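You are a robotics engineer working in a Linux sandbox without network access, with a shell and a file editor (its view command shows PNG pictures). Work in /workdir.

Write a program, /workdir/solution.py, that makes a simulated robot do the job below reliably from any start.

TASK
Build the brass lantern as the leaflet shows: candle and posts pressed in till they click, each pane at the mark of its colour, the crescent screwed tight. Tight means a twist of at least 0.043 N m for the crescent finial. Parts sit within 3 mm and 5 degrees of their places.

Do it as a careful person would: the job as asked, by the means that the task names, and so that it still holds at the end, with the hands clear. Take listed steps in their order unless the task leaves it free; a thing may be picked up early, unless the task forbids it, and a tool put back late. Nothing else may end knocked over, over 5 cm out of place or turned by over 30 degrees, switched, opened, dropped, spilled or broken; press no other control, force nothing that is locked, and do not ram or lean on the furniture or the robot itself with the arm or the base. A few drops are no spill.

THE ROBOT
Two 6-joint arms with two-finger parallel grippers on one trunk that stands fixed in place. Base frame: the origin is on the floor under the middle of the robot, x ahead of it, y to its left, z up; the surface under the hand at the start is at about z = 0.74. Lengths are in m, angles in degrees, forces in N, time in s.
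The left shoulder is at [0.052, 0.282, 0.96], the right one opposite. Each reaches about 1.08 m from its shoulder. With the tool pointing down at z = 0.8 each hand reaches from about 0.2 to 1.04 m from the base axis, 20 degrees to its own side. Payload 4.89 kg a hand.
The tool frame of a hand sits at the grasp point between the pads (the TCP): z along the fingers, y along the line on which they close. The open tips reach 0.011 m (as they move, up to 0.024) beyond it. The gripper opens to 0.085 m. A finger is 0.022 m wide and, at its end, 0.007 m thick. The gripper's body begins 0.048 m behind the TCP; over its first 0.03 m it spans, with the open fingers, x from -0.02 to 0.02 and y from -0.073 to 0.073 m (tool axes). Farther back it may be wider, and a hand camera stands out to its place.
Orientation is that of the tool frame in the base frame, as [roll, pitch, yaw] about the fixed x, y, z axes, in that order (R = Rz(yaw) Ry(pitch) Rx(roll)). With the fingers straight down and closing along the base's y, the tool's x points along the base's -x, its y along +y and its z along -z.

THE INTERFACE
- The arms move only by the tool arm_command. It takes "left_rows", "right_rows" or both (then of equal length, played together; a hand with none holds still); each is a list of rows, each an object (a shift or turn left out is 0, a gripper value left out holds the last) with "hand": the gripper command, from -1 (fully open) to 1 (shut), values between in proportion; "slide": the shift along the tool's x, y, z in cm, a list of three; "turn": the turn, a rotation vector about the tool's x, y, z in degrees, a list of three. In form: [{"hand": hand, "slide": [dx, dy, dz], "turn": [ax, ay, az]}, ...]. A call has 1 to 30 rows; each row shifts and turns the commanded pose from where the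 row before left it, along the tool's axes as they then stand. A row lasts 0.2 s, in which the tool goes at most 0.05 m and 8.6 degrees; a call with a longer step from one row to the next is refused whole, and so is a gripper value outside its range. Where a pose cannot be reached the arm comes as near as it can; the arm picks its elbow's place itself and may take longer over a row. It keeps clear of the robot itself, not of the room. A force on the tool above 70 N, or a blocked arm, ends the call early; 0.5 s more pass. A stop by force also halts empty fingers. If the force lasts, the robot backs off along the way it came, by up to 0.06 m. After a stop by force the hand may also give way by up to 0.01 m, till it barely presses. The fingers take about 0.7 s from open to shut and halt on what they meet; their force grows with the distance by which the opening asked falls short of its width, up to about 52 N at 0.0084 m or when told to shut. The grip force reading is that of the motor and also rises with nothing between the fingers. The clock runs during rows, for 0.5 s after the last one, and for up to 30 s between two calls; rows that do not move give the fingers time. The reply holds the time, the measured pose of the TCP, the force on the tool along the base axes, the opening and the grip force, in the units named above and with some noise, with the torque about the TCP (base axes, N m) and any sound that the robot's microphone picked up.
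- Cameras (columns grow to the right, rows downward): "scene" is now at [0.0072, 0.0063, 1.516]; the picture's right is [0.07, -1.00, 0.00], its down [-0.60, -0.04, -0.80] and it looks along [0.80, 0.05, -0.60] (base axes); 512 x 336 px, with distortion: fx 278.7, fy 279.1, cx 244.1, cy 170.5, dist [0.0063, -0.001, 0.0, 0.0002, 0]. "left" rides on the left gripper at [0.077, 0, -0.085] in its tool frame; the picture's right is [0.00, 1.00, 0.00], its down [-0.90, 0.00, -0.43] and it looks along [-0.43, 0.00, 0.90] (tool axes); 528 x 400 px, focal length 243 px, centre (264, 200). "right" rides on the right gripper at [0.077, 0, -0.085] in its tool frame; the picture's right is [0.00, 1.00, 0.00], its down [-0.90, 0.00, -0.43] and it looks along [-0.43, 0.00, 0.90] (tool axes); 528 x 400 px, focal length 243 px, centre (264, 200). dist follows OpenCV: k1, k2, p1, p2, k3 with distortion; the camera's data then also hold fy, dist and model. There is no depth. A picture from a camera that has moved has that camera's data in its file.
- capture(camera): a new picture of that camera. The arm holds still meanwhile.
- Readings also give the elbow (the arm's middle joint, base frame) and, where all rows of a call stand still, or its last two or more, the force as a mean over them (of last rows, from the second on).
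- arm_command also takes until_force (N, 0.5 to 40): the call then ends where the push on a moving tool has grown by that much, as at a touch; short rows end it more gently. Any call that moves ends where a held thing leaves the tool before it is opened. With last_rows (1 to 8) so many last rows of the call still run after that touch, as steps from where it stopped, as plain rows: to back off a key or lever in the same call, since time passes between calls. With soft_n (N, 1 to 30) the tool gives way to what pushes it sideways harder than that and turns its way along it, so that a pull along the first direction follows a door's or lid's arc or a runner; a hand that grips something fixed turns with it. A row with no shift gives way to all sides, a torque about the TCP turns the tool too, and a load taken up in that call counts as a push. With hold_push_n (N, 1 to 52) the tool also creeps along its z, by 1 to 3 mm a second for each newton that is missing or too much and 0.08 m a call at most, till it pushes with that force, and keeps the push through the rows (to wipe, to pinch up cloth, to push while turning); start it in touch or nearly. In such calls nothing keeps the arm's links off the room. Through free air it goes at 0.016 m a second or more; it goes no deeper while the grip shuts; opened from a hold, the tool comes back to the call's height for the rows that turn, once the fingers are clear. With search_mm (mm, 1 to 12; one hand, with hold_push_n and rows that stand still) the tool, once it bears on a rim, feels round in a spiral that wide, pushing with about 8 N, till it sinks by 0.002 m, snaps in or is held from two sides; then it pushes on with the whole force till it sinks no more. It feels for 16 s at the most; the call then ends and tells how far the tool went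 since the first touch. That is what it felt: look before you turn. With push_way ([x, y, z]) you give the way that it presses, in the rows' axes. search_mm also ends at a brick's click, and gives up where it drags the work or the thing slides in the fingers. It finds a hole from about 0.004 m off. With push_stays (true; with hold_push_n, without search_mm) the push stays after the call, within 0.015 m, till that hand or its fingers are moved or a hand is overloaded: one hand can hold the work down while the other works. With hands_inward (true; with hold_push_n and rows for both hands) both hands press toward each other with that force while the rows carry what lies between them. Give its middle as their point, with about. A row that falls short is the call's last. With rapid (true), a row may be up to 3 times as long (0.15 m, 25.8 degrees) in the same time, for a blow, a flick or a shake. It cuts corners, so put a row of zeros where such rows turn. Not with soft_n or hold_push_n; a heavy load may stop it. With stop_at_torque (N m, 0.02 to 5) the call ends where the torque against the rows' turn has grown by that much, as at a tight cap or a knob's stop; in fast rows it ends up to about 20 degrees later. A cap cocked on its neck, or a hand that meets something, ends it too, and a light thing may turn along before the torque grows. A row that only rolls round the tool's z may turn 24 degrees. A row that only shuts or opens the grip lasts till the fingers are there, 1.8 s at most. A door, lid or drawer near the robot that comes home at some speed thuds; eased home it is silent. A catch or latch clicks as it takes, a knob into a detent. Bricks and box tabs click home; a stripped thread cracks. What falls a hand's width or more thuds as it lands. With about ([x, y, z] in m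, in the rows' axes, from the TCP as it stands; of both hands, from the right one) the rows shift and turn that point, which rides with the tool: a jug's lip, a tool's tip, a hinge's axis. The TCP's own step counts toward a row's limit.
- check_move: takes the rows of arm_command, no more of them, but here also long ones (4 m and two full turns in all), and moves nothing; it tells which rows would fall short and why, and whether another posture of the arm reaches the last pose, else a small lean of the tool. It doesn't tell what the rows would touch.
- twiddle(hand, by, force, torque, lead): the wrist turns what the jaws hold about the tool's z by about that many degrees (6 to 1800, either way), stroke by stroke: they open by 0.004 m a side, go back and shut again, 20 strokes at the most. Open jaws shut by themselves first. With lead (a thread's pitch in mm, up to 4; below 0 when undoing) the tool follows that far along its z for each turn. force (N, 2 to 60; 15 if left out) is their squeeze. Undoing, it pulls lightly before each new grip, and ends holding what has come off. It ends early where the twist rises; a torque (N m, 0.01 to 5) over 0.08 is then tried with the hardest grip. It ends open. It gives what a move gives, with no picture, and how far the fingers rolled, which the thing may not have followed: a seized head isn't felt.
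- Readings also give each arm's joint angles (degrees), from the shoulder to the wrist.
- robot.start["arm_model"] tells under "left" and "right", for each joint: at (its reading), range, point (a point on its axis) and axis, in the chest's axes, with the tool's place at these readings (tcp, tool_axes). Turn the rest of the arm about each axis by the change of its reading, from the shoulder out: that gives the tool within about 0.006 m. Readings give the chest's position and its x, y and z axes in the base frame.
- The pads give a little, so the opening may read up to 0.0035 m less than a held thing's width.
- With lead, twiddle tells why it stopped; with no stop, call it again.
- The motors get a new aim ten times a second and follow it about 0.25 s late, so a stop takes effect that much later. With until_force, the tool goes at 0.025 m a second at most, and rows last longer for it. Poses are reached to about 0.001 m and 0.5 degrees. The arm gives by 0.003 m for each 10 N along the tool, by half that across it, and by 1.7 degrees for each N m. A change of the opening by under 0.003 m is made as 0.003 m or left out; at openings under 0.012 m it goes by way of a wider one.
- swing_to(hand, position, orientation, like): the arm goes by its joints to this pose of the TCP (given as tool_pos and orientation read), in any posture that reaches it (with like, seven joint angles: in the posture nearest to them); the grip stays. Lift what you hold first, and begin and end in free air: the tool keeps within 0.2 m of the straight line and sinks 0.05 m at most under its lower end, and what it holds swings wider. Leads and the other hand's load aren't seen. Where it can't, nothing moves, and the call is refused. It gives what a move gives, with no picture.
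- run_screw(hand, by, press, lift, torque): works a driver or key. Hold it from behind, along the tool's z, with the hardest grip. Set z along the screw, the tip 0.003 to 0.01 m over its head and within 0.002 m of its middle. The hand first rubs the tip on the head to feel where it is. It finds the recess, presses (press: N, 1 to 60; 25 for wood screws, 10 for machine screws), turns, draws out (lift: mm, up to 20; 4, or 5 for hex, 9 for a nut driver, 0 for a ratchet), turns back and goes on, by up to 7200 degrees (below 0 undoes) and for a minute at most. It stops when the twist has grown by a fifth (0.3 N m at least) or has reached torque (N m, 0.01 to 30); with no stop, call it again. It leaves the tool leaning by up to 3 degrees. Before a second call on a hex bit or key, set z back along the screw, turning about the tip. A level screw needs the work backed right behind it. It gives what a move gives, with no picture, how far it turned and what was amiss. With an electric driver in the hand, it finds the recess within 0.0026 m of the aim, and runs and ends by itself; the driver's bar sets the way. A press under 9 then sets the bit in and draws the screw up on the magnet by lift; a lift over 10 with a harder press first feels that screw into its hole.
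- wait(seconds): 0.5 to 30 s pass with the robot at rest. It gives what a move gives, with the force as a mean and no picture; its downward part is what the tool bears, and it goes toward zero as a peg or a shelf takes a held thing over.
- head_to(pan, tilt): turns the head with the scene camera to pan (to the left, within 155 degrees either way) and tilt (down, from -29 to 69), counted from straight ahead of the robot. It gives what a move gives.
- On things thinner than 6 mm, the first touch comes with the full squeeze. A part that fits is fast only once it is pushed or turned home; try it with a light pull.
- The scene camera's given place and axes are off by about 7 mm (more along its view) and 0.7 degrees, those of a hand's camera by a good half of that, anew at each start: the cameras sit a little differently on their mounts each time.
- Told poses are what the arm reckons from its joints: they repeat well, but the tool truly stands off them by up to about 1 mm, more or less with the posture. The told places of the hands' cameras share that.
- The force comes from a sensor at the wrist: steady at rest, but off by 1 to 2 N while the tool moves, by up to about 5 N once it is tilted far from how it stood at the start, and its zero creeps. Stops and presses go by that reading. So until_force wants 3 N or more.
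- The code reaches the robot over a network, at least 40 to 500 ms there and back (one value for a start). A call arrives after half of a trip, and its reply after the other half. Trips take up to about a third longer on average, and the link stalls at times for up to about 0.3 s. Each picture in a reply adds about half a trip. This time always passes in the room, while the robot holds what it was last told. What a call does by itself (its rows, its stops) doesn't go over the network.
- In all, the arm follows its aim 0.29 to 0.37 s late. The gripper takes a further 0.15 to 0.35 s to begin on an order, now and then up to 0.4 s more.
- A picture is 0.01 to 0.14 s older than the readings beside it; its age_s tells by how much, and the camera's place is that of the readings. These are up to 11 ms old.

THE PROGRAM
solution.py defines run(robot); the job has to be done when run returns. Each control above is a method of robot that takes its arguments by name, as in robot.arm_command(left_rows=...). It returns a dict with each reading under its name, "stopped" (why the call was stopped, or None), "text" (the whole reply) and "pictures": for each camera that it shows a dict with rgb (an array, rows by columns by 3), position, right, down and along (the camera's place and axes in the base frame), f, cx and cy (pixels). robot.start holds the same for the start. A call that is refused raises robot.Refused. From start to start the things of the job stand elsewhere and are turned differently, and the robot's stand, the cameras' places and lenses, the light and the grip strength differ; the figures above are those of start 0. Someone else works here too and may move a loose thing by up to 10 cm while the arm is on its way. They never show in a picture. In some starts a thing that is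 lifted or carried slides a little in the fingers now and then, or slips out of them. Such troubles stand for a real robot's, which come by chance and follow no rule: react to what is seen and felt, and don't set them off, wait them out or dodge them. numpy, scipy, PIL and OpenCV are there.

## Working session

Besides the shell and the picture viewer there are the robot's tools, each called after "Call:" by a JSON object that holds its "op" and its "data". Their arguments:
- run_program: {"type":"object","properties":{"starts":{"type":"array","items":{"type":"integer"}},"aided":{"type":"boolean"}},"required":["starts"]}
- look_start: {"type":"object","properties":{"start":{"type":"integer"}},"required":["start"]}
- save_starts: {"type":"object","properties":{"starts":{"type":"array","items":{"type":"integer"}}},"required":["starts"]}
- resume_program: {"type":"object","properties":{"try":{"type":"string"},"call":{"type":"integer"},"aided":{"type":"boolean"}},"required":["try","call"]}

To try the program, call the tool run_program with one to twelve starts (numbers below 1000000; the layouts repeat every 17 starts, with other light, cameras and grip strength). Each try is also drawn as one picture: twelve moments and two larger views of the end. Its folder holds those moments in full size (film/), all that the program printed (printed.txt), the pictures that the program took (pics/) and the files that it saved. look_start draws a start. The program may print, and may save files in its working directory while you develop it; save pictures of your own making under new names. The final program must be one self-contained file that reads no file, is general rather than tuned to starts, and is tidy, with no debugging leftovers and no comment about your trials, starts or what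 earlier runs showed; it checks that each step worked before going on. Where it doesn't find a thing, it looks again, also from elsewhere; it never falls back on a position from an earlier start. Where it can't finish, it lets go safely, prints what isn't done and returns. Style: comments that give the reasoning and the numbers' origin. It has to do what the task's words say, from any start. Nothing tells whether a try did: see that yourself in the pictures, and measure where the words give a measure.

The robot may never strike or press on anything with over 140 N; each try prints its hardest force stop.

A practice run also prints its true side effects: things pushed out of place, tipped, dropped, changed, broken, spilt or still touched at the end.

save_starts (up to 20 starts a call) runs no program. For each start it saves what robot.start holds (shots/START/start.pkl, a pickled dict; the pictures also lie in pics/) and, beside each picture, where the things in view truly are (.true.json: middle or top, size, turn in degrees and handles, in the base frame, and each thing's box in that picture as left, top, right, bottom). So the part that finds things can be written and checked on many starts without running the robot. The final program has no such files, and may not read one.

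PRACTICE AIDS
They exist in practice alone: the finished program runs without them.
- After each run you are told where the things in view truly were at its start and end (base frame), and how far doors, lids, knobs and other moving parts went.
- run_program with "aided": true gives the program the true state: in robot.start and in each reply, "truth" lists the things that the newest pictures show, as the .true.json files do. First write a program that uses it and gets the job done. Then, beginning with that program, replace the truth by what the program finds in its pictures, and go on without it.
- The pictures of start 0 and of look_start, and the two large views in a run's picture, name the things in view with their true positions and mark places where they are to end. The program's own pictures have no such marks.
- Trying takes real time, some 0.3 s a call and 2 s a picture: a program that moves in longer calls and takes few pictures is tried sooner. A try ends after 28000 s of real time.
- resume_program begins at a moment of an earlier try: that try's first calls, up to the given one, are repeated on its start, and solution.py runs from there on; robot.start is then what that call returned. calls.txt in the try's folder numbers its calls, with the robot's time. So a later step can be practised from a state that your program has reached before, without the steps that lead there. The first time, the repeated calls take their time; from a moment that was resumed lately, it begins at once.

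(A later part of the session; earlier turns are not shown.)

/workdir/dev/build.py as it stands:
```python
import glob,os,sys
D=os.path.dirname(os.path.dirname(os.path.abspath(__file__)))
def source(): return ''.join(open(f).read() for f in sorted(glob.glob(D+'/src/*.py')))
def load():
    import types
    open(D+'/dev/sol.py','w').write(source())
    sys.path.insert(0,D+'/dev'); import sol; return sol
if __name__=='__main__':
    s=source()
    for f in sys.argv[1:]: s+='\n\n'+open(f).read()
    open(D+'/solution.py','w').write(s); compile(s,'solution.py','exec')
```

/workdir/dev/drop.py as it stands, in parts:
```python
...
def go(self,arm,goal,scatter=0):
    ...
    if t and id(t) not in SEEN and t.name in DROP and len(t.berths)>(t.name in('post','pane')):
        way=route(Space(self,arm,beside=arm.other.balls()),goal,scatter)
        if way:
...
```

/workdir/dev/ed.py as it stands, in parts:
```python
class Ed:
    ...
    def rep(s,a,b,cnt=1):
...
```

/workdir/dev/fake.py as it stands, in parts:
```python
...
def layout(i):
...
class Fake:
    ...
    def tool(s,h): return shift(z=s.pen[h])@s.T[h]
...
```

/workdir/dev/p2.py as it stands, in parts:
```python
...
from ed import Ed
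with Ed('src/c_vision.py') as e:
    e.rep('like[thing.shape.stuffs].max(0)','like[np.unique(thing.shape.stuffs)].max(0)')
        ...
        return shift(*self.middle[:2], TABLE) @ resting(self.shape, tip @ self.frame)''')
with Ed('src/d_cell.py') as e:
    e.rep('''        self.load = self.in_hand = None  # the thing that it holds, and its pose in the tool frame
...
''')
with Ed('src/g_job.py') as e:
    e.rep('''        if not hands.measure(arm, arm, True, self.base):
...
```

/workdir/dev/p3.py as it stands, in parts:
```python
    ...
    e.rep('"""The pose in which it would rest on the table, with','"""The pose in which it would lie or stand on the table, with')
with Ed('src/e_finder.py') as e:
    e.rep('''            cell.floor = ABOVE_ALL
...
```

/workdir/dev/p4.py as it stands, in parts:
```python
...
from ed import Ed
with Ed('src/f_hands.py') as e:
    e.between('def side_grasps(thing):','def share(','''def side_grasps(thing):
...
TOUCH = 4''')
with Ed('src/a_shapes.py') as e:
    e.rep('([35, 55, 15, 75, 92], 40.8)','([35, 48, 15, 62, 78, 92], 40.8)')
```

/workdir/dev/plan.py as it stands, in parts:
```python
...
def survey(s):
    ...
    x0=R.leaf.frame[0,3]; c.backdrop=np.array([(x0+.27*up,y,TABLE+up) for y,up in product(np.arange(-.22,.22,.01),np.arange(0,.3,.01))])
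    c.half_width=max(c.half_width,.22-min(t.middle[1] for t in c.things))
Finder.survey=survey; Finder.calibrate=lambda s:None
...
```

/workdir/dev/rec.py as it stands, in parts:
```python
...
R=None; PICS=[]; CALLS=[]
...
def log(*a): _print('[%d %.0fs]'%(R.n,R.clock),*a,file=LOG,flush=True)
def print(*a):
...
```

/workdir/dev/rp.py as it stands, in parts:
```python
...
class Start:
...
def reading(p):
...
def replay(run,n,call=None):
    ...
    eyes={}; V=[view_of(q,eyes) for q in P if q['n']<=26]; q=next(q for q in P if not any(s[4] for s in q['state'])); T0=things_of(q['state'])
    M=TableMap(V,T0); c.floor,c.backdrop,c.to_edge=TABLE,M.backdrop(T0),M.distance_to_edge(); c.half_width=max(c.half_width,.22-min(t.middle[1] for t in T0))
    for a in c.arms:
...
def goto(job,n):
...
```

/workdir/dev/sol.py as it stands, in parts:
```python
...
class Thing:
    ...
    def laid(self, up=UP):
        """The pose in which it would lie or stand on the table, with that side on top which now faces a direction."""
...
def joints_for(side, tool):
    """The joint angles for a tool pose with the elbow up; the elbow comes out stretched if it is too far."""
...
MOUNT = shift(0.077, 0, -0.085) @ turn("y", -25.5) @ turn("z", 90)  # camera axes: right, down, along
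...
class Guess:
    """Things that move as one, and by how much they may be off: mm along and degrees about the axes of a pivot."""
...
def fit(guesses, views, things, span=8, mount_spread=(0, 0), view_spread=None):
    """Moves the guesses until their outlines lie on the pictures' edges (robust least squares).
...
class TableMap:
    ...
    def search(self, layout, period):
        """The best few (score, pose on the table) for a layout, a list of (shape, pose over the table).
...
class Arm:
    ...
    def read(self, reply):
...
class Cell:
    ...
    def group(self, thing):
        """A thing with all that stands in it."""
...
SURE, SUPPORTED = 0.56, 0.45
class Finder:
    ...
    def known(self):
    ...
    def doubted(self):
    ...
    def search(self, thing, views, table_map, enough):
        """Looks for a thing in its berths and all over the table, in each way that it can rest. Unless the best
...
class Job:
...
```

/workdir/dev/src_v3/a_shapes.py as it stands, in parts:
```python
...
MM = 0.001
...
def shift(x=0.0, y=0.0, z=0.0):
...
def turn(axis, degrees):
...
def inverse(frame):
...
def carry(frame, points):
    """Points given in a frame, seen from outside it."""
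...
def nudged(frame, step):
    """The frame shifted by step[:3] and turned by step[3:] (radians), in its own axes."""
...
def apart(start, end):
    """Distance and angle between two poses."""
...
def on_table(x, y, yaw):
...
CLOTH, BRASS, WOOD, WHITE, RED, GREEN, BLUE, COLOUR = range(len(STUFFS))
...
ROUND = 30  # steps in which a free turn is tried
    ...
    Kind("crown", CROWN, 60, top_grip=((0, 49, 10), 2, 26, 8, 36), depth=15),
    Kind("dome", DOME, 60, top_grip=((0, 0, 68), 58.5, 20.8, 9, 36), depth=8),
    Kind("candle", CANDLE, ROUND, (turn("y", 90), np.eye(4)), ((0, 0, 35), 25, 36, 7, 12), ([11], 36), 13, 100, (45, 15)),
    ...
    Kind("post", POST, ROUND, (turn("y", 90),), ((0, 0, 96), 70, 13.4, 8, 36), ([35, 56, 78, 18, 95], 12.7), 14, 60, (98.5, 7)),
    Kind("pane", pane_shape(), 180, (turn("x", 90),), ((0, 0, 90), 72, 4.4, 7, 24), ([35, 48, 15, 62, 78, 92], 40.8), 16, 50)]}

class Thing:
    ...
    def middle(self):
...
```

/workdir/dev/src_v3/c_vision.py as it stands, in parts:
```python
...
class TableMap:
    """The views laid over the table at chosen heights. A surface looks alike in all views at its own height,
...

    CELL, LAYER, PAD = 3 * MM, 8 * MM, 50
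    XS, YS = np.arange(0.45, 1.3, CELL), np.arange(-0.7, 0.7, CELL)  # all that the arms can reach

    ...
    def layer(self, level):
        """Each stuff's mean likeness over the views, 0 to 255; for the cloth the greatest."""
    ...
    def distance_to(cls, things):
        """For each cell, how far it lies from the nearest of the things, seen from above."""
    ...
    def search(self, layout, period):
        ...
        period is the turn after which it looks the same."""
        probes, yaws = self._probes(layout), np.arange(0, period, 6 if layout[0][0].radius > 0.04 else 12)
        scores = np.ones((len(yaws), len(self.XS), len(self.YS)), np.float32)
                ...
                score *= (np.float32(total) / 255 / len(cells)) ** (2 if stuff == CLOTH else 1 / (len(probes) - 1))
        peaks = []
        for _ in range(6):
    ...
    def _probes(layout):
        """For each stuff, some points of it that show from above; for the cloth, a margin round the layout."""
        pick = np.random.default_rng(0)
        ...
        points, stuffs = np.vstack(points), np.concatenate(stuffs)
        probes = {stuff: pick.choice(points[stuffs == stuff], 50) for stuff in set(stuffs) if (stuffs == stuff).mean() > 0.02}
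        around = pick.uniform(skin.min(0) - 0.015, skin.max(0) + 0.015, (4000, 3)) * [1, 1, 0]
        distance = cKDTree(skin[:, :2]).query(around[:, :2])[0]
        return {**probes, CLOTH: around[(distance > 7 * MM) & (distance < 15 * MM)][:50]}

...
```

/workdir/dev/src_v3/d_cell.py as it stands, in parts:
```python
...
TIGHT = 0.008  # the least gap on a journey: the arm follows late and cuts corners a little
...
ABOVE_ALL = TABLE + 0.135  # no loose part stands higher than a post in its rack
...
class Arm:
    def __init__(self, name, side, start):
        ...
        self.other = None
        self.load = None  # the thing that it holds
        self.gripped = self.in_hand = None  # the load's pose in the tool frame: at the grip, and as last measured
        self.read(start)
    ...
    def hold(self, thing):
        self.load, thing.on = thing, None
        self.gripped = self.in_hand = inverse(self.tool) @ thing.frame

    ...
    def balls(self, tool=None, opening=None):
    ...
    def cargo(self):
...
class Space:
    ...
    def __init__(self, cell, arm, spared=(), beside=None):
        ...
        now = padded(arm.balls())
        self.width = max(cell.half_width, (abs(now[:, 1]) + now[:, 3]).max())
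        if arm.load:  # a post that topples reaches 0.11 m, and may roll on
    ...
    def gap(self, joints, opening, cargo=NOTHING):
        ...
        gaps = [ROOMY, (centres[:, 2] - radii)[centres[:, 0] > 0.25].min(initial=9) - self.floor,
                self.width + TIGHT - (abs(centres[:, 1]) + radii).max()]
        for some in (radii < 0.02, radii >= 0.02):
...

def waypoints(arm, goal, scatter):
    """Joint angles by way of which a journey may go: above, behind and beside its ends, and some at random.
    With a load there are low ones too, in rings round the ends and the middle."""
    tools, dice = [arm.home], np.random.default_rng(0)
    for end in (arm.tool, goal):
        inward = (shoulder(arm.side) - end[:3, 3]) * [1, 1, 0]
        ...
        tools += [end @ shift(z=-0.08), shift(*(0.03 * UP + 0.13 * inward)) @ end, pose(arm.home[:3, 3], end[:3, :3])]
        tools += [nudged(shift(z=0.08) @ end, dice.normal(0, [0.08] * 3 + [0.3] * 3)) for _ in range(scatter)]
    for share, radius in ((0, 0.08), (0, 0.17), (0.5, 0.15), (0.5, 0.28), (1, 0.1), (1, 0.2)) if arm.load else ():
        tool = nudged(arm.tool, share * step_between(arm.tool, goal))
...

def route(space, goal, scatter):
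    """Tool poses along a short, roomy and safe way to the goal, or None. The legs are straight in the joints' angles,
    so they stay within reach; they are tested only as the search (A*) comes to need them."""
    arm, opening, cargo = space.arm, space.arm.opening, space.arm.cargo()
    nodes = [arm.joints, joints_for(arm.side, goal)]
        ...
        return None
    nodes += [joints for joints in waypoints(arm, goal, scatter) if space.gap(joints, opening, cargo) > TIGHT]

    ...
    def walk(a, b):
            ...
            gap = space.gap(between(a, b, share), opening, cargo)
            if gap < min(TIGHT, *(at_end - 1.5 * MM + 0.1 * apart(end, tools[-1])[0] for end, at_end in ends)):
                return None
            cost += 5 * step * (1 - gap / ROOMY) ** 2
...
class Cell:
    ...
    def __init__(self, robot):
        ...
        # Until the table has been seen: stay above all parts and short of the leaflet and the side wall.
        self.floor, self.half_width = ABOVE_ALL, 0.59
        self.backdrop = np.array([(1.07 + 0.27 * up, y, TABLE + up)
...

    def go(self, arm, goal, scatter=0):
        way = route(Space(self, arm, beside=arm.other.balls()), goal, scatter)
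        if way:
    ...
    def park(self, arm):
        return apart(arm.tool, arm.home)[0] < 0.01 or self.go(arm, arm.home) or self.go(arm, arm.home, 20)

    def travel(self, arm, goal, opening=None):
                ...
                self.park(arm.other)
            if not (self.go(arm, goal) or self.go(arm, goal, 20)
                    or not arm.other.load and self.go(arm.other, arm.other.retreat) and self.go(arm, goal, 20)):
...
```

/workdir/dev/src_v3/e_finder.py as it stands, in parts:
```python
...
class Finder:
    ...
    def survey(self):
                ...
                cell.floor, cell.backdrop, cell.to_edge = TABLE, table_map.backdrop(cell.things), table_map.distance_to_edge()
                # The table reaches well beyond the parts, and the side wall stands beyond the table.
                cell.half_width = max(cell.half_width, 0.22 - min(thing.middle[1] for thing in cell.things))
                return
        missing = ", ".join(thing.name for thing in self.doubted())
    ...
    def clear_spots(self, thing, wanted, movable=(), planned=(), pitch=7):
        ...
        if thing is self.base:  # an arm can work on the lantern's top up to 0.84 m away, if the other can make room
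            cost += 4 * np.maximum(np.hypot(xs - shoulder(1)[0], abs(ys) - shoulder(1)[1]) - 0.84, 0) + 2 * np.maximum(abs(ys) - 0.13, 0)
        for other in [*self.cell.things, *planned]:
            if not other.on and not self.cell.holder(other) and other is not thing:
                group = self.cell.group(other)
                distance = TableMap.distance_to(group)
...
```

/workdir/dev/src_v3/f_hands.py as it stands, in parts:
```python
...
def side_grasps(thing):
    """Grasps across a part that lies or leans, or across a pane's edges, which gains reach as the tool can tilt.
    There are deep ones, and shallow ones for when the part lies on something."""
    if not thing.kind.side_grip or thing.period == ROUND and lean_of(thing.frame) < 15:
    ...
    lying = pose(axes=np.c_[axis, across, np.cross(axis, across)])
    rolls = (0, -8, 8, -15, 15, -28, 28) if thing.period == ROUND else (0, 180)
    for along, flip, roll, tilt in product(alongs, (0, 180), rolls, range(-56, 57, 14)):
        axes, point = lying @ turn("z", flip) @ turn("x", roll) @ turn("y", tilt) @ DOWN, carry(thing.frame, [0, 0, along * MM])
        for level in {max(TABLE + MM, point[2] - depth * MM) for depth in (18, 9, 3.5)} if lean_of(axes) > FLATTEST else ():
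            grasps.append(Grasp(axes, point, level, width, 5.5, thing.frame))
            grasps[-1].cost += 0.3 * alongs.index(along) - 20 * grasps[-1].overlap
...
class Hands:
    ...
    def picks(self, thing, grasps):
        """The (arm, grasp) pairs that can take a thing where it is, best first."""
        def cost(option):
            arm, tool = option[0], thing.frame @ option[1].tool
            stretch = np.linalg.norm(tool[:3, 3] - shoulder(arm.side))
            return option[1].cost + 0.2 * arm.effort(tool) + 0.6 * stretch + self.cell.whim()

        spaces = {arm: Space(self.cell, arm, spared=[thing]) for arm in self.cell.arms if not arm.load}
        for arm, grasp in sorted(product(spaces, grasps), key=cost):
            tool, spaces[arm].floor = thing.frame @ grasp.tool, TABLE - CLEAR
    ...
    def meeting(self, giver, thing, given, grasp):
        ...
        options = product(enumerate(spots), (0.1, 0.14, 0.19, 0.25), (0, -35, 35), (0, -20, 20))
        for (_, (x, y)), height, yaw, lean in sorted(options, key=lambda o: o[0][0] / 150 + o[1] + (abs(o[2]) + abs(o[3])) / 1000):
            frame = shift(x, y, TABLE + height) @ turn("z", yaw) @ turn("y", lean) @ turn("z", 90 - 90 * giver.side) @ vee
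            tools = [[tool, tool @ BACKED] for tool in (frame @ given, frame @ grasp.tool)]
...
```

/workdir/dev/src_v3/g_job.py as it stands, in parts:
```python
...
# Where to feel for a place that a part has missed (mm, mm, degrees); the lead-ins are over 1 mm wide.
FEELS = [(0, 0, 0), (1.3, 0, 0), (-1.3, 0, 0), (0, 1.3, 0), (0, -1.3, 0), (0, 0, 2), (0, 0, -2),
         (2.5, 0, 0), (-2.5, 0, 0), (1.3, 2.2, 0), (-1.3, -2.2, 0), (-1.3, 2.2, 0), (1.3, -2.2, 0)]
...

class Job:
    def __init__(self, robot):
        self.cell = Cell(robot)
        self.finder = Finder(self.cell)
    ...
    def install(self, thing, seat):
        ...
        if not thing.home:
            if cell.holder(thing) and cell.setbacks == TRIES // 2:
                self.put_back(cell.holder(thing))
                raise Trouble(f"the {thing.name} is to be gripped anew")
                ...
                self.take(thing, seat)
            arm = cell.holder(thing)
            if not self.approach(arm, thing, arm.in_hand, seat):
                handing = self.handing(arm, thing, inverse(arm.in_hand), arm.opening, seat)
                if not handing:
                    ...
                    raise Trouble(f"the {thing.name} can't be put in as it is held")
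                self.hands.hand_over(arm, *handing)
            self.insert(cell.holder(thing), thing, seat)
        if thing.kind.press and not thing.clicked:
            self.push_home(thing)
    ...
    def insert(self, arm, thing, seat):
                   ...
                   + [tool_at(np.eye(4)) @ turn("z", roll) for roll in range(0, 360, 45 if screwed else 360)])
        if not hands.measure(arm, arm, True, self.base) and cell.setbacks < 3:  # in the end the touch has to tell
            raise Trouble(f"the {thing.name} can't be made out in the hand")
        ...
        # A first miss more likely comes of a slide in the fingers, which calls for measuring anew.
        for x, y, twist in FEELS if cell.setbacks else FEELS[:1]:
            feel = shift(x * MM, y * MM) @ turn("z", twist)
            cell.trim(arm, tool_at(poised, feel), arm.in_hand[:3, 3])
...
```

View /workdir/view/a.png

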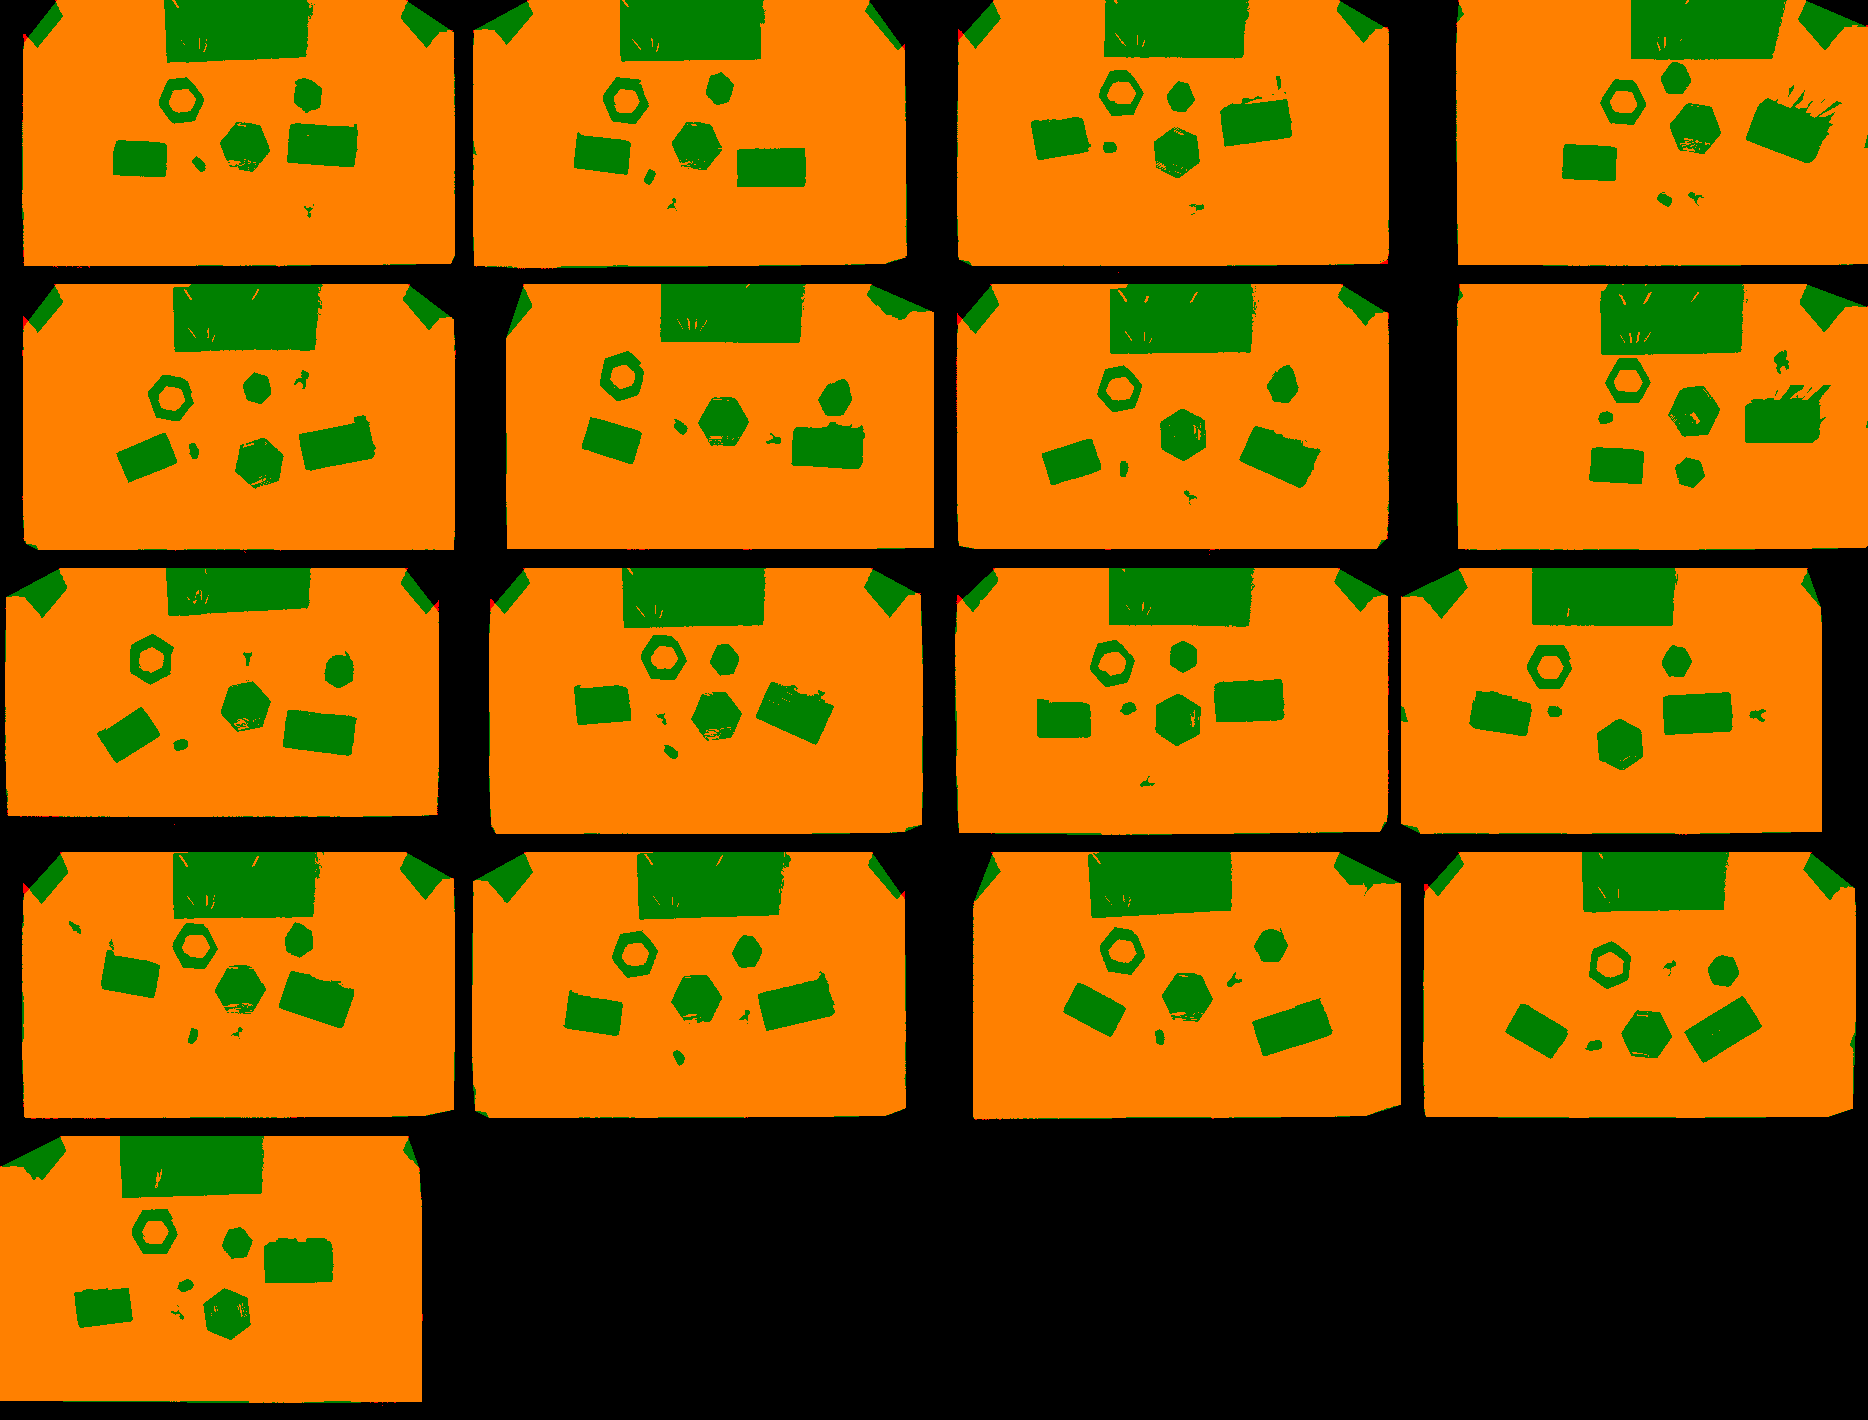

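```bash
cd /workdir && cat > /tmp/e1.py <<'E'
import sys; sys.path.insert(0,'dev')
from ed import Ed
with Ed('src/c_vision.py') as e:
    e.between('''        probes, yaws = self._probes(layout)''','''        peaks = []''','''        def mean(stuff, points, yaw):
            """For each place, a stuff's mean likeness at points that lie thus from it."""
            total = np.zeros((len(self.XS), len(self.YS)), np.uint16)
            for i, j, level in (carry(turn("z", yaw), points) / [self.CELL, self.CELL, self.LAYER]).round().astype(int):
                total += self.layer(level)[stuff, i + self.PAD:, j + self.PAD:][:len(self.XS), :len(self.YS)]
            return np.float32(total) / 255 / len(points)

        (faces, margin, core), yaws = self._probes(layout), np.arange(0, period, 6 if layout[0][0].radius > 0.04 else 12)
        # Its stuffs should show, cloth round it, and above all no cloth through it.
        scores = np.array([np.prod([mean(stuff, points, yaw) for stuff, points in faces.items()], 0) ** (1 / len(faces))
                           * mean(CLOTH, margin, yaw) * (1 - mean(CLOTH, core, yaw)) ** 6 for yaw in yaws])
        scores[:, self.distance_to(self.known) < 6 * MM] = 0
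''')
    e.rep('''"""For each stuff, some points of it that show from above; for the cloth, a margin round the layout."""''',
          '''"""Points of a layout: for each stuff some that show from above, some on the table round it, and some inside it."""''')
    e.rep('''        probes = {stuff: pick.choice(points[stuffs == stuff], 50)''','''        faces = {stuff: pick.choice(points[stuffs == stuff], 50)''')
    e.rep('''        return {**probes, CLOTH: around[(distance > 7 * MM) & (distance < 15 * MM)][:50]}''',
'''        core = np.vstack([carry(frame, shape.core) for shape, frame in layout])
        return faces, around[(distance > 7 * MM) & (distance < 15 * MM)][:50], pick.choice(core, 50)''')
    e.rep('np.arange(-0.7, 0.7, CELL)','np.arange(-0.72, 0.72, CELL)')
with Ed('src/d_cell.py') as e:
    e.rep('''        self.width = max(cell.half_width, (abs(now[:, 1]) + now[:, 3]).max())''',
'''        self.left, self.right = max(cell.left, (now[:, 1] + now[:, 3]).max()), min(cell.right, (now[:, 1] - now[:, 3]).min())''')
    e.rep('''                self.width + TIGHT - (abs(centres[:, 1]) + radii).max()]''',
'''                TIGHT + (np.minimum(self.left - centres[:, 1], centres[:, 1] - self.right) - radii).min()]''')
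    e.rep('''        self.floor, self.half_width = ABOVE_ALL, 0.59''','''        self.floor, self.left, self.right = ABOVE_ALL, 0.59, -0.59''')
    e.rep('''def waypoints(arm, goal, scatter):
    """Joint angles by way of which a journey may go: above, behind and beside its ends, and some at random.
    With a load there are low ones too, in rings round the ends and the middle."""
    tools, dice = [arm.home], np.random.default_rng(0)
''','''def waypoints(arm, goal, dice):
    """Joint angles by way of which a journey may go: above, behind and beside its ends, and with dice some at random.
    With a load there are low ones too, in rings round the ends and the middle."""
    tools = [arm.home]
''')
    e.rep('''        tools += [nudged(shift(z=0.08) @ end, dice.normal(0, [0.08] * 3 + [0.3] * 3)) for _ in range(scatter)]
''','''        if dice:
            tools += [nudged(shift(z=0.08) @ end, dice.normal(0, [0.08] * 3 + [0.3] * 3)) for _ in range(20)]
            tools += [shift(*(far * axis)) @ end for far in (-0.07, 0.07) for axis in (end @ arm.in_hand)[:3, :3].T]
''')
    e.rep('''        self.gripped = self.in_hand = None  # the load's''','''        self.gripped = self.in_hand = np.eye(4)  # the load's''')
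    e.rep('''def route(space, goal, scatter):
    """Tool poses along a short, roomy and safe way to the goal, or None. The legs are straight in the joints' angles,
    so they stay within reach; they are tested only as the search (A*) comes to need them."""
''','''def route(space, goal, dice):
    """Tool poses along a short, roomy and safe way to the goal, or None. The legs are straight in the joints' angles,
    so they stay within reach; they are tested only as the search (A*) comes to need them. From a tight end the gap
    has to widen at once; a thorough search, with dice, lets it stay as tight for a hand's width."""
''')
    e.rep('waypoints(arm, goal, scatter) if','waypoints(arm, goal, dice) if')
    e.rep('''            if gap < min(TIGHT, *(at_end - 1.5 * MM + 0.1 * apart(end, tools[-1])[0] for end, at_end in ends)):
''','''            if gap < min(TIGHT, *(at_end - 1.5 * MM + 0.1 * max(apart(end, tools[-1])[0] - 0.1 * bool(dice), 0)
                                  for end, at_end in ends)):
''')
    e.rep('''    def go(self, arm, goal, scatter=0):
        way = route(Space(self, arm, beside=arm.other.balls()), goal, scatter)''','''    def go(self, arm, goal, thorough=False):
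        way = route(Space(self, arm, beside=arm.other.balls()), goal, self.dice if thorough else None)''')
    e.rep('self.go(arm, arm.home, 20)','self.go(arm, arm.home, True)')
    e.rep('self.go(arm, goal, 20)','self.go(arm, goal, True)',2)
    e.rep('''        self.load, thing.on = thing, None
''','''        self.load, thing.on, self.attempts = thing, None, 0
''')
    e.rep('''        self.load = None  # the thing that it holds
''','''        self.load, self.attempts = None, 0  # the thing that it holds, and how often it has tried to put that in
''')
with Ed('src/e_finder.py') as e:
    e.rep('''                # The table reaches well beyond the parts, and the side wall stands beyond the table.
                cell.half_width = max(cell.half_width, 0.22 - min(thing.middle[1] for thing in cell.things))
''','''                across = TableMap.YS[cell.to_edge.any(0)]  # a wall can only stand beyond the table
                cell.left, cell.right = max(cell.left, across.max()), min(cell.right, across.min())
''')
    e.rep(''' + 2 * np.maximum(abs(ys) - 0.13, 0)
''',''' + 2 * np.maximum(abs(ys) - 0.13, 0)
        else:  # within these bounds a part can be gripped whichever way it comes to lie
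            cost += np.maximum(abs(ys) - 0.3, 0) + np.maximum(abs(xs - 0.75) - 0.15, 0)
''')
with Ed('src/a_shapes.py') as e:
    e.rep('''top_grip=((0, 0, 68), 58.5, 20.8, 9, 36), depth=8)''','''top_grip=((0, 0, 68), 58.5, 20.8, 9, 36), depth=8, aside=125)''')
    e.rep('''180, (turn("x", 90),), ((0, 0, 90)''','''180, (turn("x", 90), turn("y", 90)), ((0, 0, 90)''')
with Ed('src/f_hands.py') as e:
    e.rep('''    """Grasps across a part that lies or leans, or across a pane's edges, which gains reach as the tool can tilt.
    There are deep ones, and shallow ones for when the part lies on something."""''',
'''    """Grasps across a part that lies or leans; a pane is taken across its edges, or over one of them by its faces.
    There are deep ones, and shallow ones for when the part lies on something."""''')
    e.rep('''if thing.period == ROUND else (0, 180)
''','''if thing.period == ROUND else (0, 90, 180, 270)
''')
    e.rep('''Grasp(axes, point, level, width, 5.5, thing.frame))''','''Grasp(axes, point, level, thing.kind.top_grip[2] if roll in (90, 270) else width, 5.5, thing.frame))''')
    e.rep('''        for (_, (x, y)), height, yaw, lean in sorted(options, key=lambda o: o[0][0] / 150 + o[1] + (abs(o[2]) + abs(o[3])) / 1000):
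''','''
        def cost(option):
            (rank, _), height, yaw, lean = option
            return rank / 150 + height + (abs(yaw) + abs(lean)) / 1000 + 0.3 * self.cell.whim()

        for (_, (x, y)), height, yaw, lean in sorted(options, key=cost):
''')
with Ed('src/g_job.py') as e:
    e.between('FEELS = [','\n\nclass Job','''FEELS = [(0, 0, 0), (0, 0, 2.5), (0, 0, -2.5), (1.3, 0, 0), (-1.3, 0, 0), (0, 1.3, 0), (0, -1.3, 0), (0, 0, 5), (0, 0, -5),
         (2.5, 0, 0), (-2.5, 0, 0), (1.3, 2.2, 0), (-1.3, -2.2, 0), (-1.3, 2.2, 0), (1.3, -2.2, 0)]
TRIES = 14
''')
    e.rep('''            if cell.holder(thing) and cell.setbacks == TRIES // 2:
''','''            if cell.holder(thing) and cell.holder(thing).attempts > 2:
''')
    e.rep('''            arm = cell.holder(thing)
            if not self.approach''','''            arm = cell.holder(thing)
            arm.attempts += 1
            if not self.approach''')
    e.rep('''                self.hands.hand_over(arm, *handing)
''','''                self.hands.hand_over(arm, *handing)
                arm.other.attempts += 1
''')
    e.rep('''and cell.setbacks < 3:  # in the end''','''and arm.attempts < 3:  # in the end''')
    e.rep('''        for x, y, twist in FEELS if cell.setbacks else FEELS[:1]:
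''','''        for x, y, twist in [feel for feel in FEELS if kind.period != ROUND or not feel[2]] if arm.attempts > 1 else FEELS[:1]:
''')
E
python /tmp/e1.py && sed -i 's/c.half_width=max(c.half_width,.22-min(t.middle\[1\] for t in T0))/ac=TableMap.YS[c.to_edge.any(0)]; c.left,c.right=max(c.left,ac.max()),min(c.right,ac.min())/' dev/rp.py && sed -i 's/c.half_width=max(c.half_width,.22-min(t.middle\[1\] for t in c.things))/c.left,c.right=.62,min(-.6,min(t.middle[1] for t in c.things)-.24)/' dev/plan.py && sed -i 's/scatter=0/thorough=False/; s/goal,scatter)$/goal,self.dice if thorough else None)/; s/return _go(self,arm,goal,self.dice if thorough else None)/return _go(self,arm,goal,thorough)/' dev/drop.py && grep -n "thorough" dev/drop.py && cd dev && export OMP_NUM_THREADS=1 OPENBLAS_NUM_THREADS=1 && cat > t32.py <<'E'
from rp import *
job=replay('024_start63',535); c=job.cell; L,R=c.arms
t=next(t for t in job.finder.panes if not t.on); goto(job,539); R.hold(t); goto(job,540)
print('sides',c.left,c.right,'joints',R.joints)
seat=min(PANE_SEATS,key=lambda s:np.linalg.norm((job.base.frame@s)[:3,3]-t.middle))
g,frame=job.handing(R,t,inverse(R.in_hand),R.opening,seat); goal=frame@inverse(R.in_hand)
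print('goal',goal[:3,3],joints_for(1,goal))
goto(job,542); sp=Space(c,R,beside=L.balls())
print('gap now',sp.gap(R.joints,R.opening,R.cargo())*1e3,'hand only',sp.gap(R.joints,R.opening)*1e3,'goal',sp.gap(joints_for(1,goal),R.opening,R.cargo())*1e3)
for sc in(None,c.dice,c.dice): w=route(sp,goal,sc); print(w and len(w), w and [round(sp.gap_at([T],R.opening,R.cargo())*1e3) for T in w])
job=replay('024_start63',559); c=job.cell; L,R=c.arms; t=next(t for t in job.finder.panes if not t.on)
t.frame=on_table(.722,-.446,150)@t.kind.rests[0]; goto(job,556)
print([(a.name,round(g.cost,2)) for a,g in job.hands.picks(t,side_grasps(t))][:5])
E
timeout 500 python t32.py; grep -n "Trying\|Giving\|choose" ../runs/024_start67/log.txt | cut -c1-220 | head
```

```text
4:def go(self,arm,goal,thorough=False):
9:        way=route(Space(self,arm,beside=arm.other.balls()),goal,self.dice if thorough else None)
21:    return _go(self,arm,goal,thorough)
sides 0.6270000000000013 -0.6599999999999999 joints [ 14.    36.77  97.92 140.29  83.45 -46.02]
goal [ 0.64 -0.29  0.84] [-20.    30.31 128.49 177.03  40.59 113.73]
gap now 2.2994837204528675 hand only 10.649320612953748 goal 40.0
None None
59 [3, 4, 2, 2, 2, 2, 3, 4, 5, 7, 11, 17, 18, 18, 22, 32, 40, 39, 39, 37, 35, 33, 31, 29, 28, 27, 26, 26, 26, 26, 26, 27, 28, 28, 29, 29, 30, 30, 31, 31, 32, 33, 34, 35, 37, 39, 40, 40, 40, 40, 40, 40, 40, 40, 40, 40, 40, 40, 40]
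59 [3, 4, 2, 2, 2, 2, 3, 4, 5, 7, 11, 17, 18, 18, 22, 32, 40, 39, 39, 37, 35, 33, 31, 29, 28, 27, 26, 26, 26, 26, 26, 27, 28, 28, 29, 29, 30, 30, 31, 31, 32, 33, 34, 35, 37, 39, 40, 40, 40, 40, 40, 40, 40, 40, 40, 40, 40, 40, 40]
[('right', np.float64(-0.02)), ('right', np.float64(-0.02)), ('right', np.float64(0.28)), ('right', np.float64(0.28)), ('right', np.float64(0.58))]
67:[381 699s] Trying again: the pane slipped out of the right hand.
69:[389 712s] choose pane  [ 806.3 -352.7  760.7] axis [0.01, -1.0, -0.01] [(249, 0.4), (248, 0.4), (177, 0.69), (174, 0.69), (181, 0.58), (180, 0.58), (157, 0.33), (177, 0.33), (178, 0.48), (181, 0.47)] truth (array([-1
70:[395 723s] choose pane  [ 804.9 -352.5  761.1] axis [0.0, -1.0, -0.0] [(425, 0.7), (427, 0.7)] truth (array([ 0.1, -0.5, -1.1]), 90)
71:[395 723s] Trying again: no hand can grip the pane.
72:[395 723s] Trying again: no hand can grip the pane.
73:[395 723s] Trying again: no hand can grip the pane.
74:[395 723s] Trying again: no hand can grip the pane.
75:[395 723s] Trying again: no hand can grip the pane.
76:[395 723s] Trying again: no hand can grip the pane.
77:[395 723s] Giving up: no hand can grip the pane. Not done: panes, crown, dome, crescent.
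```

```bash
cd /workdir/dev && export OMP_NUM_THREADS=1 OPENBLAS_NUM_THREADS=1 && cat > t36.py <<'E'
from rp import *
job=replay('024_start67',395); c=job.cell; L,R=c.arms
t=next(t for t in job.finder.panes if not t.on); print(t.frame.round(3)); t.frame=t.laid(); print(t.frame.round(3))
free=[s for s in PANE_SEATS if all(apart(job.base.frame@s,p.frame)[0]>.015 for p in job.finder.panes)]
for k,(a,g) in zip(range(4),job.hands.picks(t,side_grasps(t))):
    h=job.handing(a,t,g.tool,g.width,free[0]); print(a.name,round(g.cost,2),g.width,g.tool[:3,3]*1e3,h and h[1][:3,3])
E
timeout 500 python t36.py; cat off.py | head -60
```

```text
[[-0.06 -1.    0.01  0.81]
 [-0.01 -0.01 -1.   -0.3 ]
 [ 1.   -0.06 -0.01  0.76]
 [ 0.    0.    0.    1.  ]]
[[-0.   -1.    0.01  0.81]
 [-0.   -0.01 -1.   -0.3 ]
 [ 1.   -0.   -0.    0.76]
 [ 0.    0.    0.    1.  ]]
right -0.36 0.0044 [ 6.4  0.  35. ] [ 0.68 -0.28  0.81]
right -0.36 0.0044 [ 6.4 -0.  35. ] [ 0.68 -0.28  0.81]
right -0.18 0.0044 [15.4  0.  35. ] [ 0.68 -0.28  0.81]
right -0.18 0.0044 [ 8.34  0.   32.92] [0.65 0.25 0.81]
import build,pickle,glob,time,sys; build.load()
from sol import *
from truthw import *
from sv import mont
np.set_printoptions(precision=2,suppress=True,linewidth=170)
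SIDE={'right':1,'left':-1}
def survey_views(f):
    d=pickle.load(open(f,'rb')); eyes={v['h']:Eye(v['rgb']) for v in d['views'][:2]}; V=[]
    for v in d['views']:
        s=SIDE[v['h']]; T=pose(v['p'],v['R']); O=pose(*v['other'])
        V.append(View(eyes[v["h"]],T,np.vstack([arm_balls(s,joints_for(s,T),v['w'])[1],arm_balls(-s,joints_for(-s,O),.085)[1]]),v["rgb"])); V[-1].rgb=v['rgb']
    return V,eyes,d['truth']
def overlay(view,things,which=None,scale=3,crop=None,mask=False):
    im=cv2.resize(view.raw,None,fx=scale,fy=scale,interpolation=cv2.INTER_CUBIC); P=[]
    if mask:
        m=cv2.resize(np.isfinite(view.robot_depth).astype(np.uint8),None,fx=scale,fy=scale,interpolation=cv2.INTER_NEAREST); im[m>cv2.erode(m,np.ones((3,3)))]=(255,0,255)
    for t in which or things:
        o=Outline(view,view.camera,t,things)
        if not len(o.points): continue
        off,w=pick_edges(o.scan(view,3),np.zeros(len(o.points)),1); P.append(o.pixels)
        for p,a,b in zip(o.pixels,off,w):
            q=((p+.5)*scale-.5).round().astype(int); im[q[1]:q[1]+2,q[0]:q[0]+2]=(255,255,255) if b>.5 and abs(a)<1 else (0,255,255) if b>.5 else (255,0,255)
    if crop and P:
        P=np.vstack(P); c=(P.min(0)+P.max(0))/2; lo=(np.clip(c-crop,0,np.array([528,400])-2*crop)*scale).astype(int); im=im[lo[1]:lo[1]+2*crop*scale,lo[0]:lo[0]+2*crop*scale]
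    return im[::-1,::-1]
def classes(view):
    col=np.array([(0,70,70),(255,220,0),(255,128,200),(255,255,255),(255,0,0),(0,255,0),(60,60,255)],np.float32)
    return np.clip(np.einsum('khw,kc->hwc',view.eye.likeness(view.rgb)[:7],col),0,255).astype(np.uint8)[::-1,::-1]
LAY={'base':([(base_shape(),np.eye(4))],60),'post rack':([(POST_RACK,np.eye(4))]+[(POST,h) for h in POST_HOLES],180),'pane rack':([(PANE_RACK,np.eye(4))]+[(pane_shape(),h) for h in PANE_GROOVES],180),
 'crown':([(CROWN,np.eye(4))],60),'dome':([(DOME,np.eye(4))],60),'candle':([(CANDLE,resting(CANDLE,turn('y',90)))],360),'finial':([(FINIAL,resting(FINIAL,turn('x',-105)))],360)}
def pkl_view(f,eyes):
    d=pickle.load(open(f,'rb')); h=list(d['pictures'])[0]; rgb=d['pictures'][h]['rgb']; B=[]; T={}
    for k,s in SIDE.items():
        T[k]=pose(d[k+'_tool_pos'],Rotation.from_euler('xyz',d[k+'_orientation'],degrees=True).as_matrix()); B.append(arm_balls(s,joints_for(s,T[k]),d[k+'_width'])[1])
    if h not in eyes: eyes[h]=Eye(rgb)
    v=View(eyes[h],T[h],np.vstack(B),rgb); v.rgb=rgb; v.tools=T; return v
def resid(views,thing,things,key,minn=6):
    R={}
    for v in views:
        o=Outline(v,v.camera,thing,things)
        if not len(o.points): continue
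        off,w=pick_edges(o.scan(v,4),np.zeros(len(o.points)),1.5); d=v.project(carry(thing.frame,o.points))[1]
        for p,a,b,c,i,ou in zip(o.points*1e3,off,w,d,o.inside,o.outside):
            R.setdefault(key(p,i,ou),[]).append((a*c/243*1e3,b))
    for k in sorted(R):
        a=np.array(R[k]); g=a[a[:,1]>.5,0]
        if len(g)>=minn: print('   ',k,'n',len(a),'good',len(g),'out mm %.2f  mad %.2f'%(np.median(g),np.median(abs(g-np.median(g)))))
```

```bash
cd /workdir && grep -h "slipped" runs/0*/log.txt | sed 's/.*again: //' | sort | uniq -c; grep -c "slipped" runs/0*/log.txt | grep -v ":0"; grep -h "Done: crescent" runs/024*/log.txt
```

```text
      1 the pane slipped out of the left hand.
      7 the pane slipped out of the right hand.
      2 the post slipped out of the left hand.
runs/023_start36/log.txt:1
runs/023_start39/log.txt:1
runs/023_start43/log.txt:2
runs/024_start57/log.txt:4
runs/024_start63/log.txt:1
runs/024_start67/log.txt:1
[672 1290s] Done: crescent.
[749 1499s] Done: crescent.
[655 1323s] Done: crescent.
[1095 2091s] Done: crescent.
[708 1381s] Done: crescent.
[678 1280s] Done: crescent.
[664 1377s] Done: crescent.
[727 1614s] Done: crescent.
[818 1859s] Done: crescent.
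```

```bash
cd /workdir/dev && cat > t37.py <<'E'
# survey replayed on the recorded first tour
from rp import *
for run in sys.argv[1:]:
    P=load(run); L=open(f'../runs/{run}/log.txt').read().split('\n'); n=int(L[0][1:].split()[0])
    R=Start(); R.start=reading(P[0]); job=Job(R); c=job.cell; f=job.finder
    eyes={}; V=[view_of(p,eyes) for p in P if p['n']<=n]
    for e in eyes.values(): e.mount=MOUNT
    out=[]
    for names in (("base",), ("post rack", "pane rack", "crown", "dome"), ("candle", "finial")):
        M=TableMap(V,f.known())
        for t in f.doubted():
            if t.name in names: f.search(t,V,M,SURE)
        G=[Guess(c.group(t),(4,4,0,0,0,3)) for t in f.known() if not t.on]
        fit(G,V,f.known(),6,mount_spread=(3,.4))
    q=next((p for p in P if not any(s[4] for s in p['state'])),P[-1]); T=things_of(q['state'])
    print(run,' '.join('%s:%s%.1f'%(t.name,'DOUBT ' if t.doubted else '',np.linalg.norm(t.middle-u.middle)*1e3) for t,u in zip(c.things[:7],T)),[round(g.support,2) for g in G],flush=True)
E
export OMP_NUM_THREADS=1 OPENBLAS_NUM_THREADS=1; (timeout 570 python t37.py 024_start54 024_start58 024_start51 023_start35 024_start53 023_start38 024_start56 024_start57 023_start42 > /tmp/a.txt 2>&1 &) ; sleep 4; timeout 560 python t37.py 023_start43 024_start61 024_start62 024_start63 023_start47 024_start65 023_start49 024_start67 023_start41; cat /tmp/a.txt
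```

```text
023_start43 base:0.0 post rack:0.0 pane rack:0.0 crown:0.0 dome:0.0 candle:0.0 finial:0.0 [np.float64(0.73), np.float64(0.78), np.float64(0.74), np.float64(0.91), np.float64(0.91), np.float64(0.92), np.float64(0.8)]
024_start61 base:0.0 post rack:0.0 pane rack:0.0 crown:0.0 dome:0.0 candle:0.0 finial:0.0 [np.float64(0.7), np.float64(0.72), np.float64(0.66), np.float64(0.94), np.float64(0.8), np.float64(0.89), np.float64(0.7)]
024_start62 base:0.0 post rack:0.0 pane rack:0.0 crown:0.0 dome:0.0 candle:0.0 finial:0.0 [np.float64(0.64), np.float64(0.65), np.float64(0.63), np.float64(0.91), np.float64(0.78), np.float64(0.81), np.float64(0.72)]
024_start63 base:0.2 post rack:0.2 pane rack:0.1 crown:0.2 dome:0.3 candle:0.0 finial:DOUBT 0.2 [np.float64(0.73), np.float64(0.83), np.float64(0.71), np.float64(0.91), np.float64(0.79), np.float64(0.88)]
023_start47 base:0.3 post rack:0.3 pane rack:0.1 crown:0.3 dome:0.3 candle:0.1 finial:DOUBT 0.5 [np.float64(0.7), np.float64(0.74), np.float64(0.65), np.float64(0.94), np.float64(0.86), np.float64(0.85)]
024_start65 base:0.0 post rack:0.0 pane rack:0.0 crown:0.0 dome:0.0 candle:0.0 finial:0.0 [np.float64(0.74), np.float64(0.72), np.float64(0.61), np.float64(0.91), np.float64(0.9), np.float64(0.81), np.float64(0.81)]
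023_start49 base:0.0 post rack:0.0 pane rack:0.0 crown:0.0 dome:0.0 candle:0.0 finial:0.0 [np.float64(0.73), np.float64(0.63), np.float64(0.65), np.float64(0.91), np.float64(0.89), np.float64(0.82), np.float64(0.79)]
024_start67 base:0.0 post rack:0.0 pane rack:0.0 crown:0.0 dome:0.0 candle:0.0 finial:0.0 [np.float64(0.67), np.float64(0.82), np.float64(0.71), np.float64(0.87), np.float64(0.88), np.float64(0.92), np.float64(0.83)]
023_start41 base:0.3 post rack:0.2 pane rack:0.2 crown:0.3 dome:0.2 candle:0.3 finial:0.2 [np.float64(0.79), np.float64(0.75), np.float64(0.72), np.float64(0.93), np.float64(0.92), np.float64(0.85), np.float64(0.79)]
024_start54 base:0.6 post rack:0.3 pane rack:61.2 crown:0.3 dome:0.7 candle:0.4 finial:0.6 [np.float64(0.75), np.float64(0.76), np.float64(0.71), np.float64(0.93), np.float64(0.78), np.float64(0.91), np.float64(0.73)]
024_start58 base:0.2 post rack:0.2 pane rack:0.2 crown:0.2 dome:0.3 candle:0.2 finial:0.1 [np.float64(0.77), np.float64(0.79), np.float64(0.67), np.float64(0.93), np.float64(0.87), np.float64(0.86), np.float64(0.7)]
024_start51 base:0.0 post rack:0.0 pane rack:0.0 crown:0.0 dome:0.0 candle:0.0 finial:0.0 [np.float64(0.71), np.float64(0.78), np.float64(0.69), np.float64(0.87), np.float64(0.86), np.float64(0.91), np.float64(0.76)]
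023_start35 base:0.0 post rack:0.0 pane rack:0.0 crown:0.0 dome:0.0 candle:0.0 finial:0.0 [np.float64(0.71), np.float64(0.69), np.float64(0.7), np.float64(0.89), np.float64(0.79), np.float64(0.86), np.float64(0.66)]
024_start53 base:0.0 post rack:0.0 pane rack:0.0 crown:0.0 dome:0.0 candle:0.0 finial:0.0 [np.float64(0.73), np.float64(0.8), np.float64(0.72), np.float64(0.92), np.float64(0.89), np.float64(0.89), np.float64(0.82)]
023_start38 base:0.0 post rack:0.0 pane rack:0.0 crown:0.0 dome:0.0 candle:0.0 finial:0.0 [np.float64(0.72), np.float64(0.76), np.float64(0.68), np.float64(0.9), np.float64(0.86), np.float64(0.87), np.float64(0.87)]
024_start56 base:0.0 post rack:0.0 pane rack:0.0 crown:0.0 dome:0.0 candle:0.0 finial:0.0 [np.float64(0.73), np.float64(0.72), np.float64(0.65), np.float64(0.94), np.float64(0.85), np.float64(0.88), np.float64(0.8)]
024_start57 base:0.2 post rack:0.2 pane rack:0.0 crown:0.1 dome:0.1 candle:0.1 finial:DOUBT 0.3 [np.float64(0.74), np.float64(0.72), np.float64(0.7), np.float64(0.93), np.float64(0.92), np.float64(0.82)]
023_start42 base:0.0 post rack:0.0 pane rack:0.0 crown:0.0 dome:0.0 candle:0.0 finial:0.0 [np.float64(0.72), np.float64(0.79), np.float64(0.72), np.float64(0.93), np.float64(0.91), np.float64(0.86), np.float64(0.85)]
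```

```bash
cd /workdir && sed -i "s/^DROP=.*/DROP={'post':.45,'pane':.55,'candle':.5,'crown':.5,'dome':.5,'finial':.5}; STOP_AFTER=None/" dev/drop.py && rm -rf dev/src_v4 && cp -r src dev/src_v4 && python dev/build.py dev/rec.py dev/drop.py && cd dev && export OMP_NUM_THREADS=1 OPENBLAS_NUM_THREADS=1 && (timeout 500 python plan.py 3 16 2>&1 | cut -c1-200)
```

```text
== layout 3 [('base', [0.91, -0.18]), ('post rack', [0.81, 0.13]), ('pane rack', [0.9, -0.45]), ('crown', [0.99, 0.03]), ('dome', [1.06, -0.12]), ('candle', [0.71, -0.07]), ('finial', [0.72, -0.17])]
  hand over candle
  hand over finial
clock 1049 calls 417 pics 0 unseated: [] base [0.618 0.078]
cpu 103
== layout 16 [('base', [0.77, 0.02]), ('post rack', [0.78, 0.39]), ('pane rack', [0.92, -0.19]), ('crown', [1.01, 0.23]), ('dome', [0.97, -0.01]), ('candle', [0.86, 0.12]), ('finial', [0.75, 0.15])]
  hand over candle
  hand over finial
clock 1020 calls 410 pics 0 unseated: [] base [0.702 0.015]
cpu 75
```

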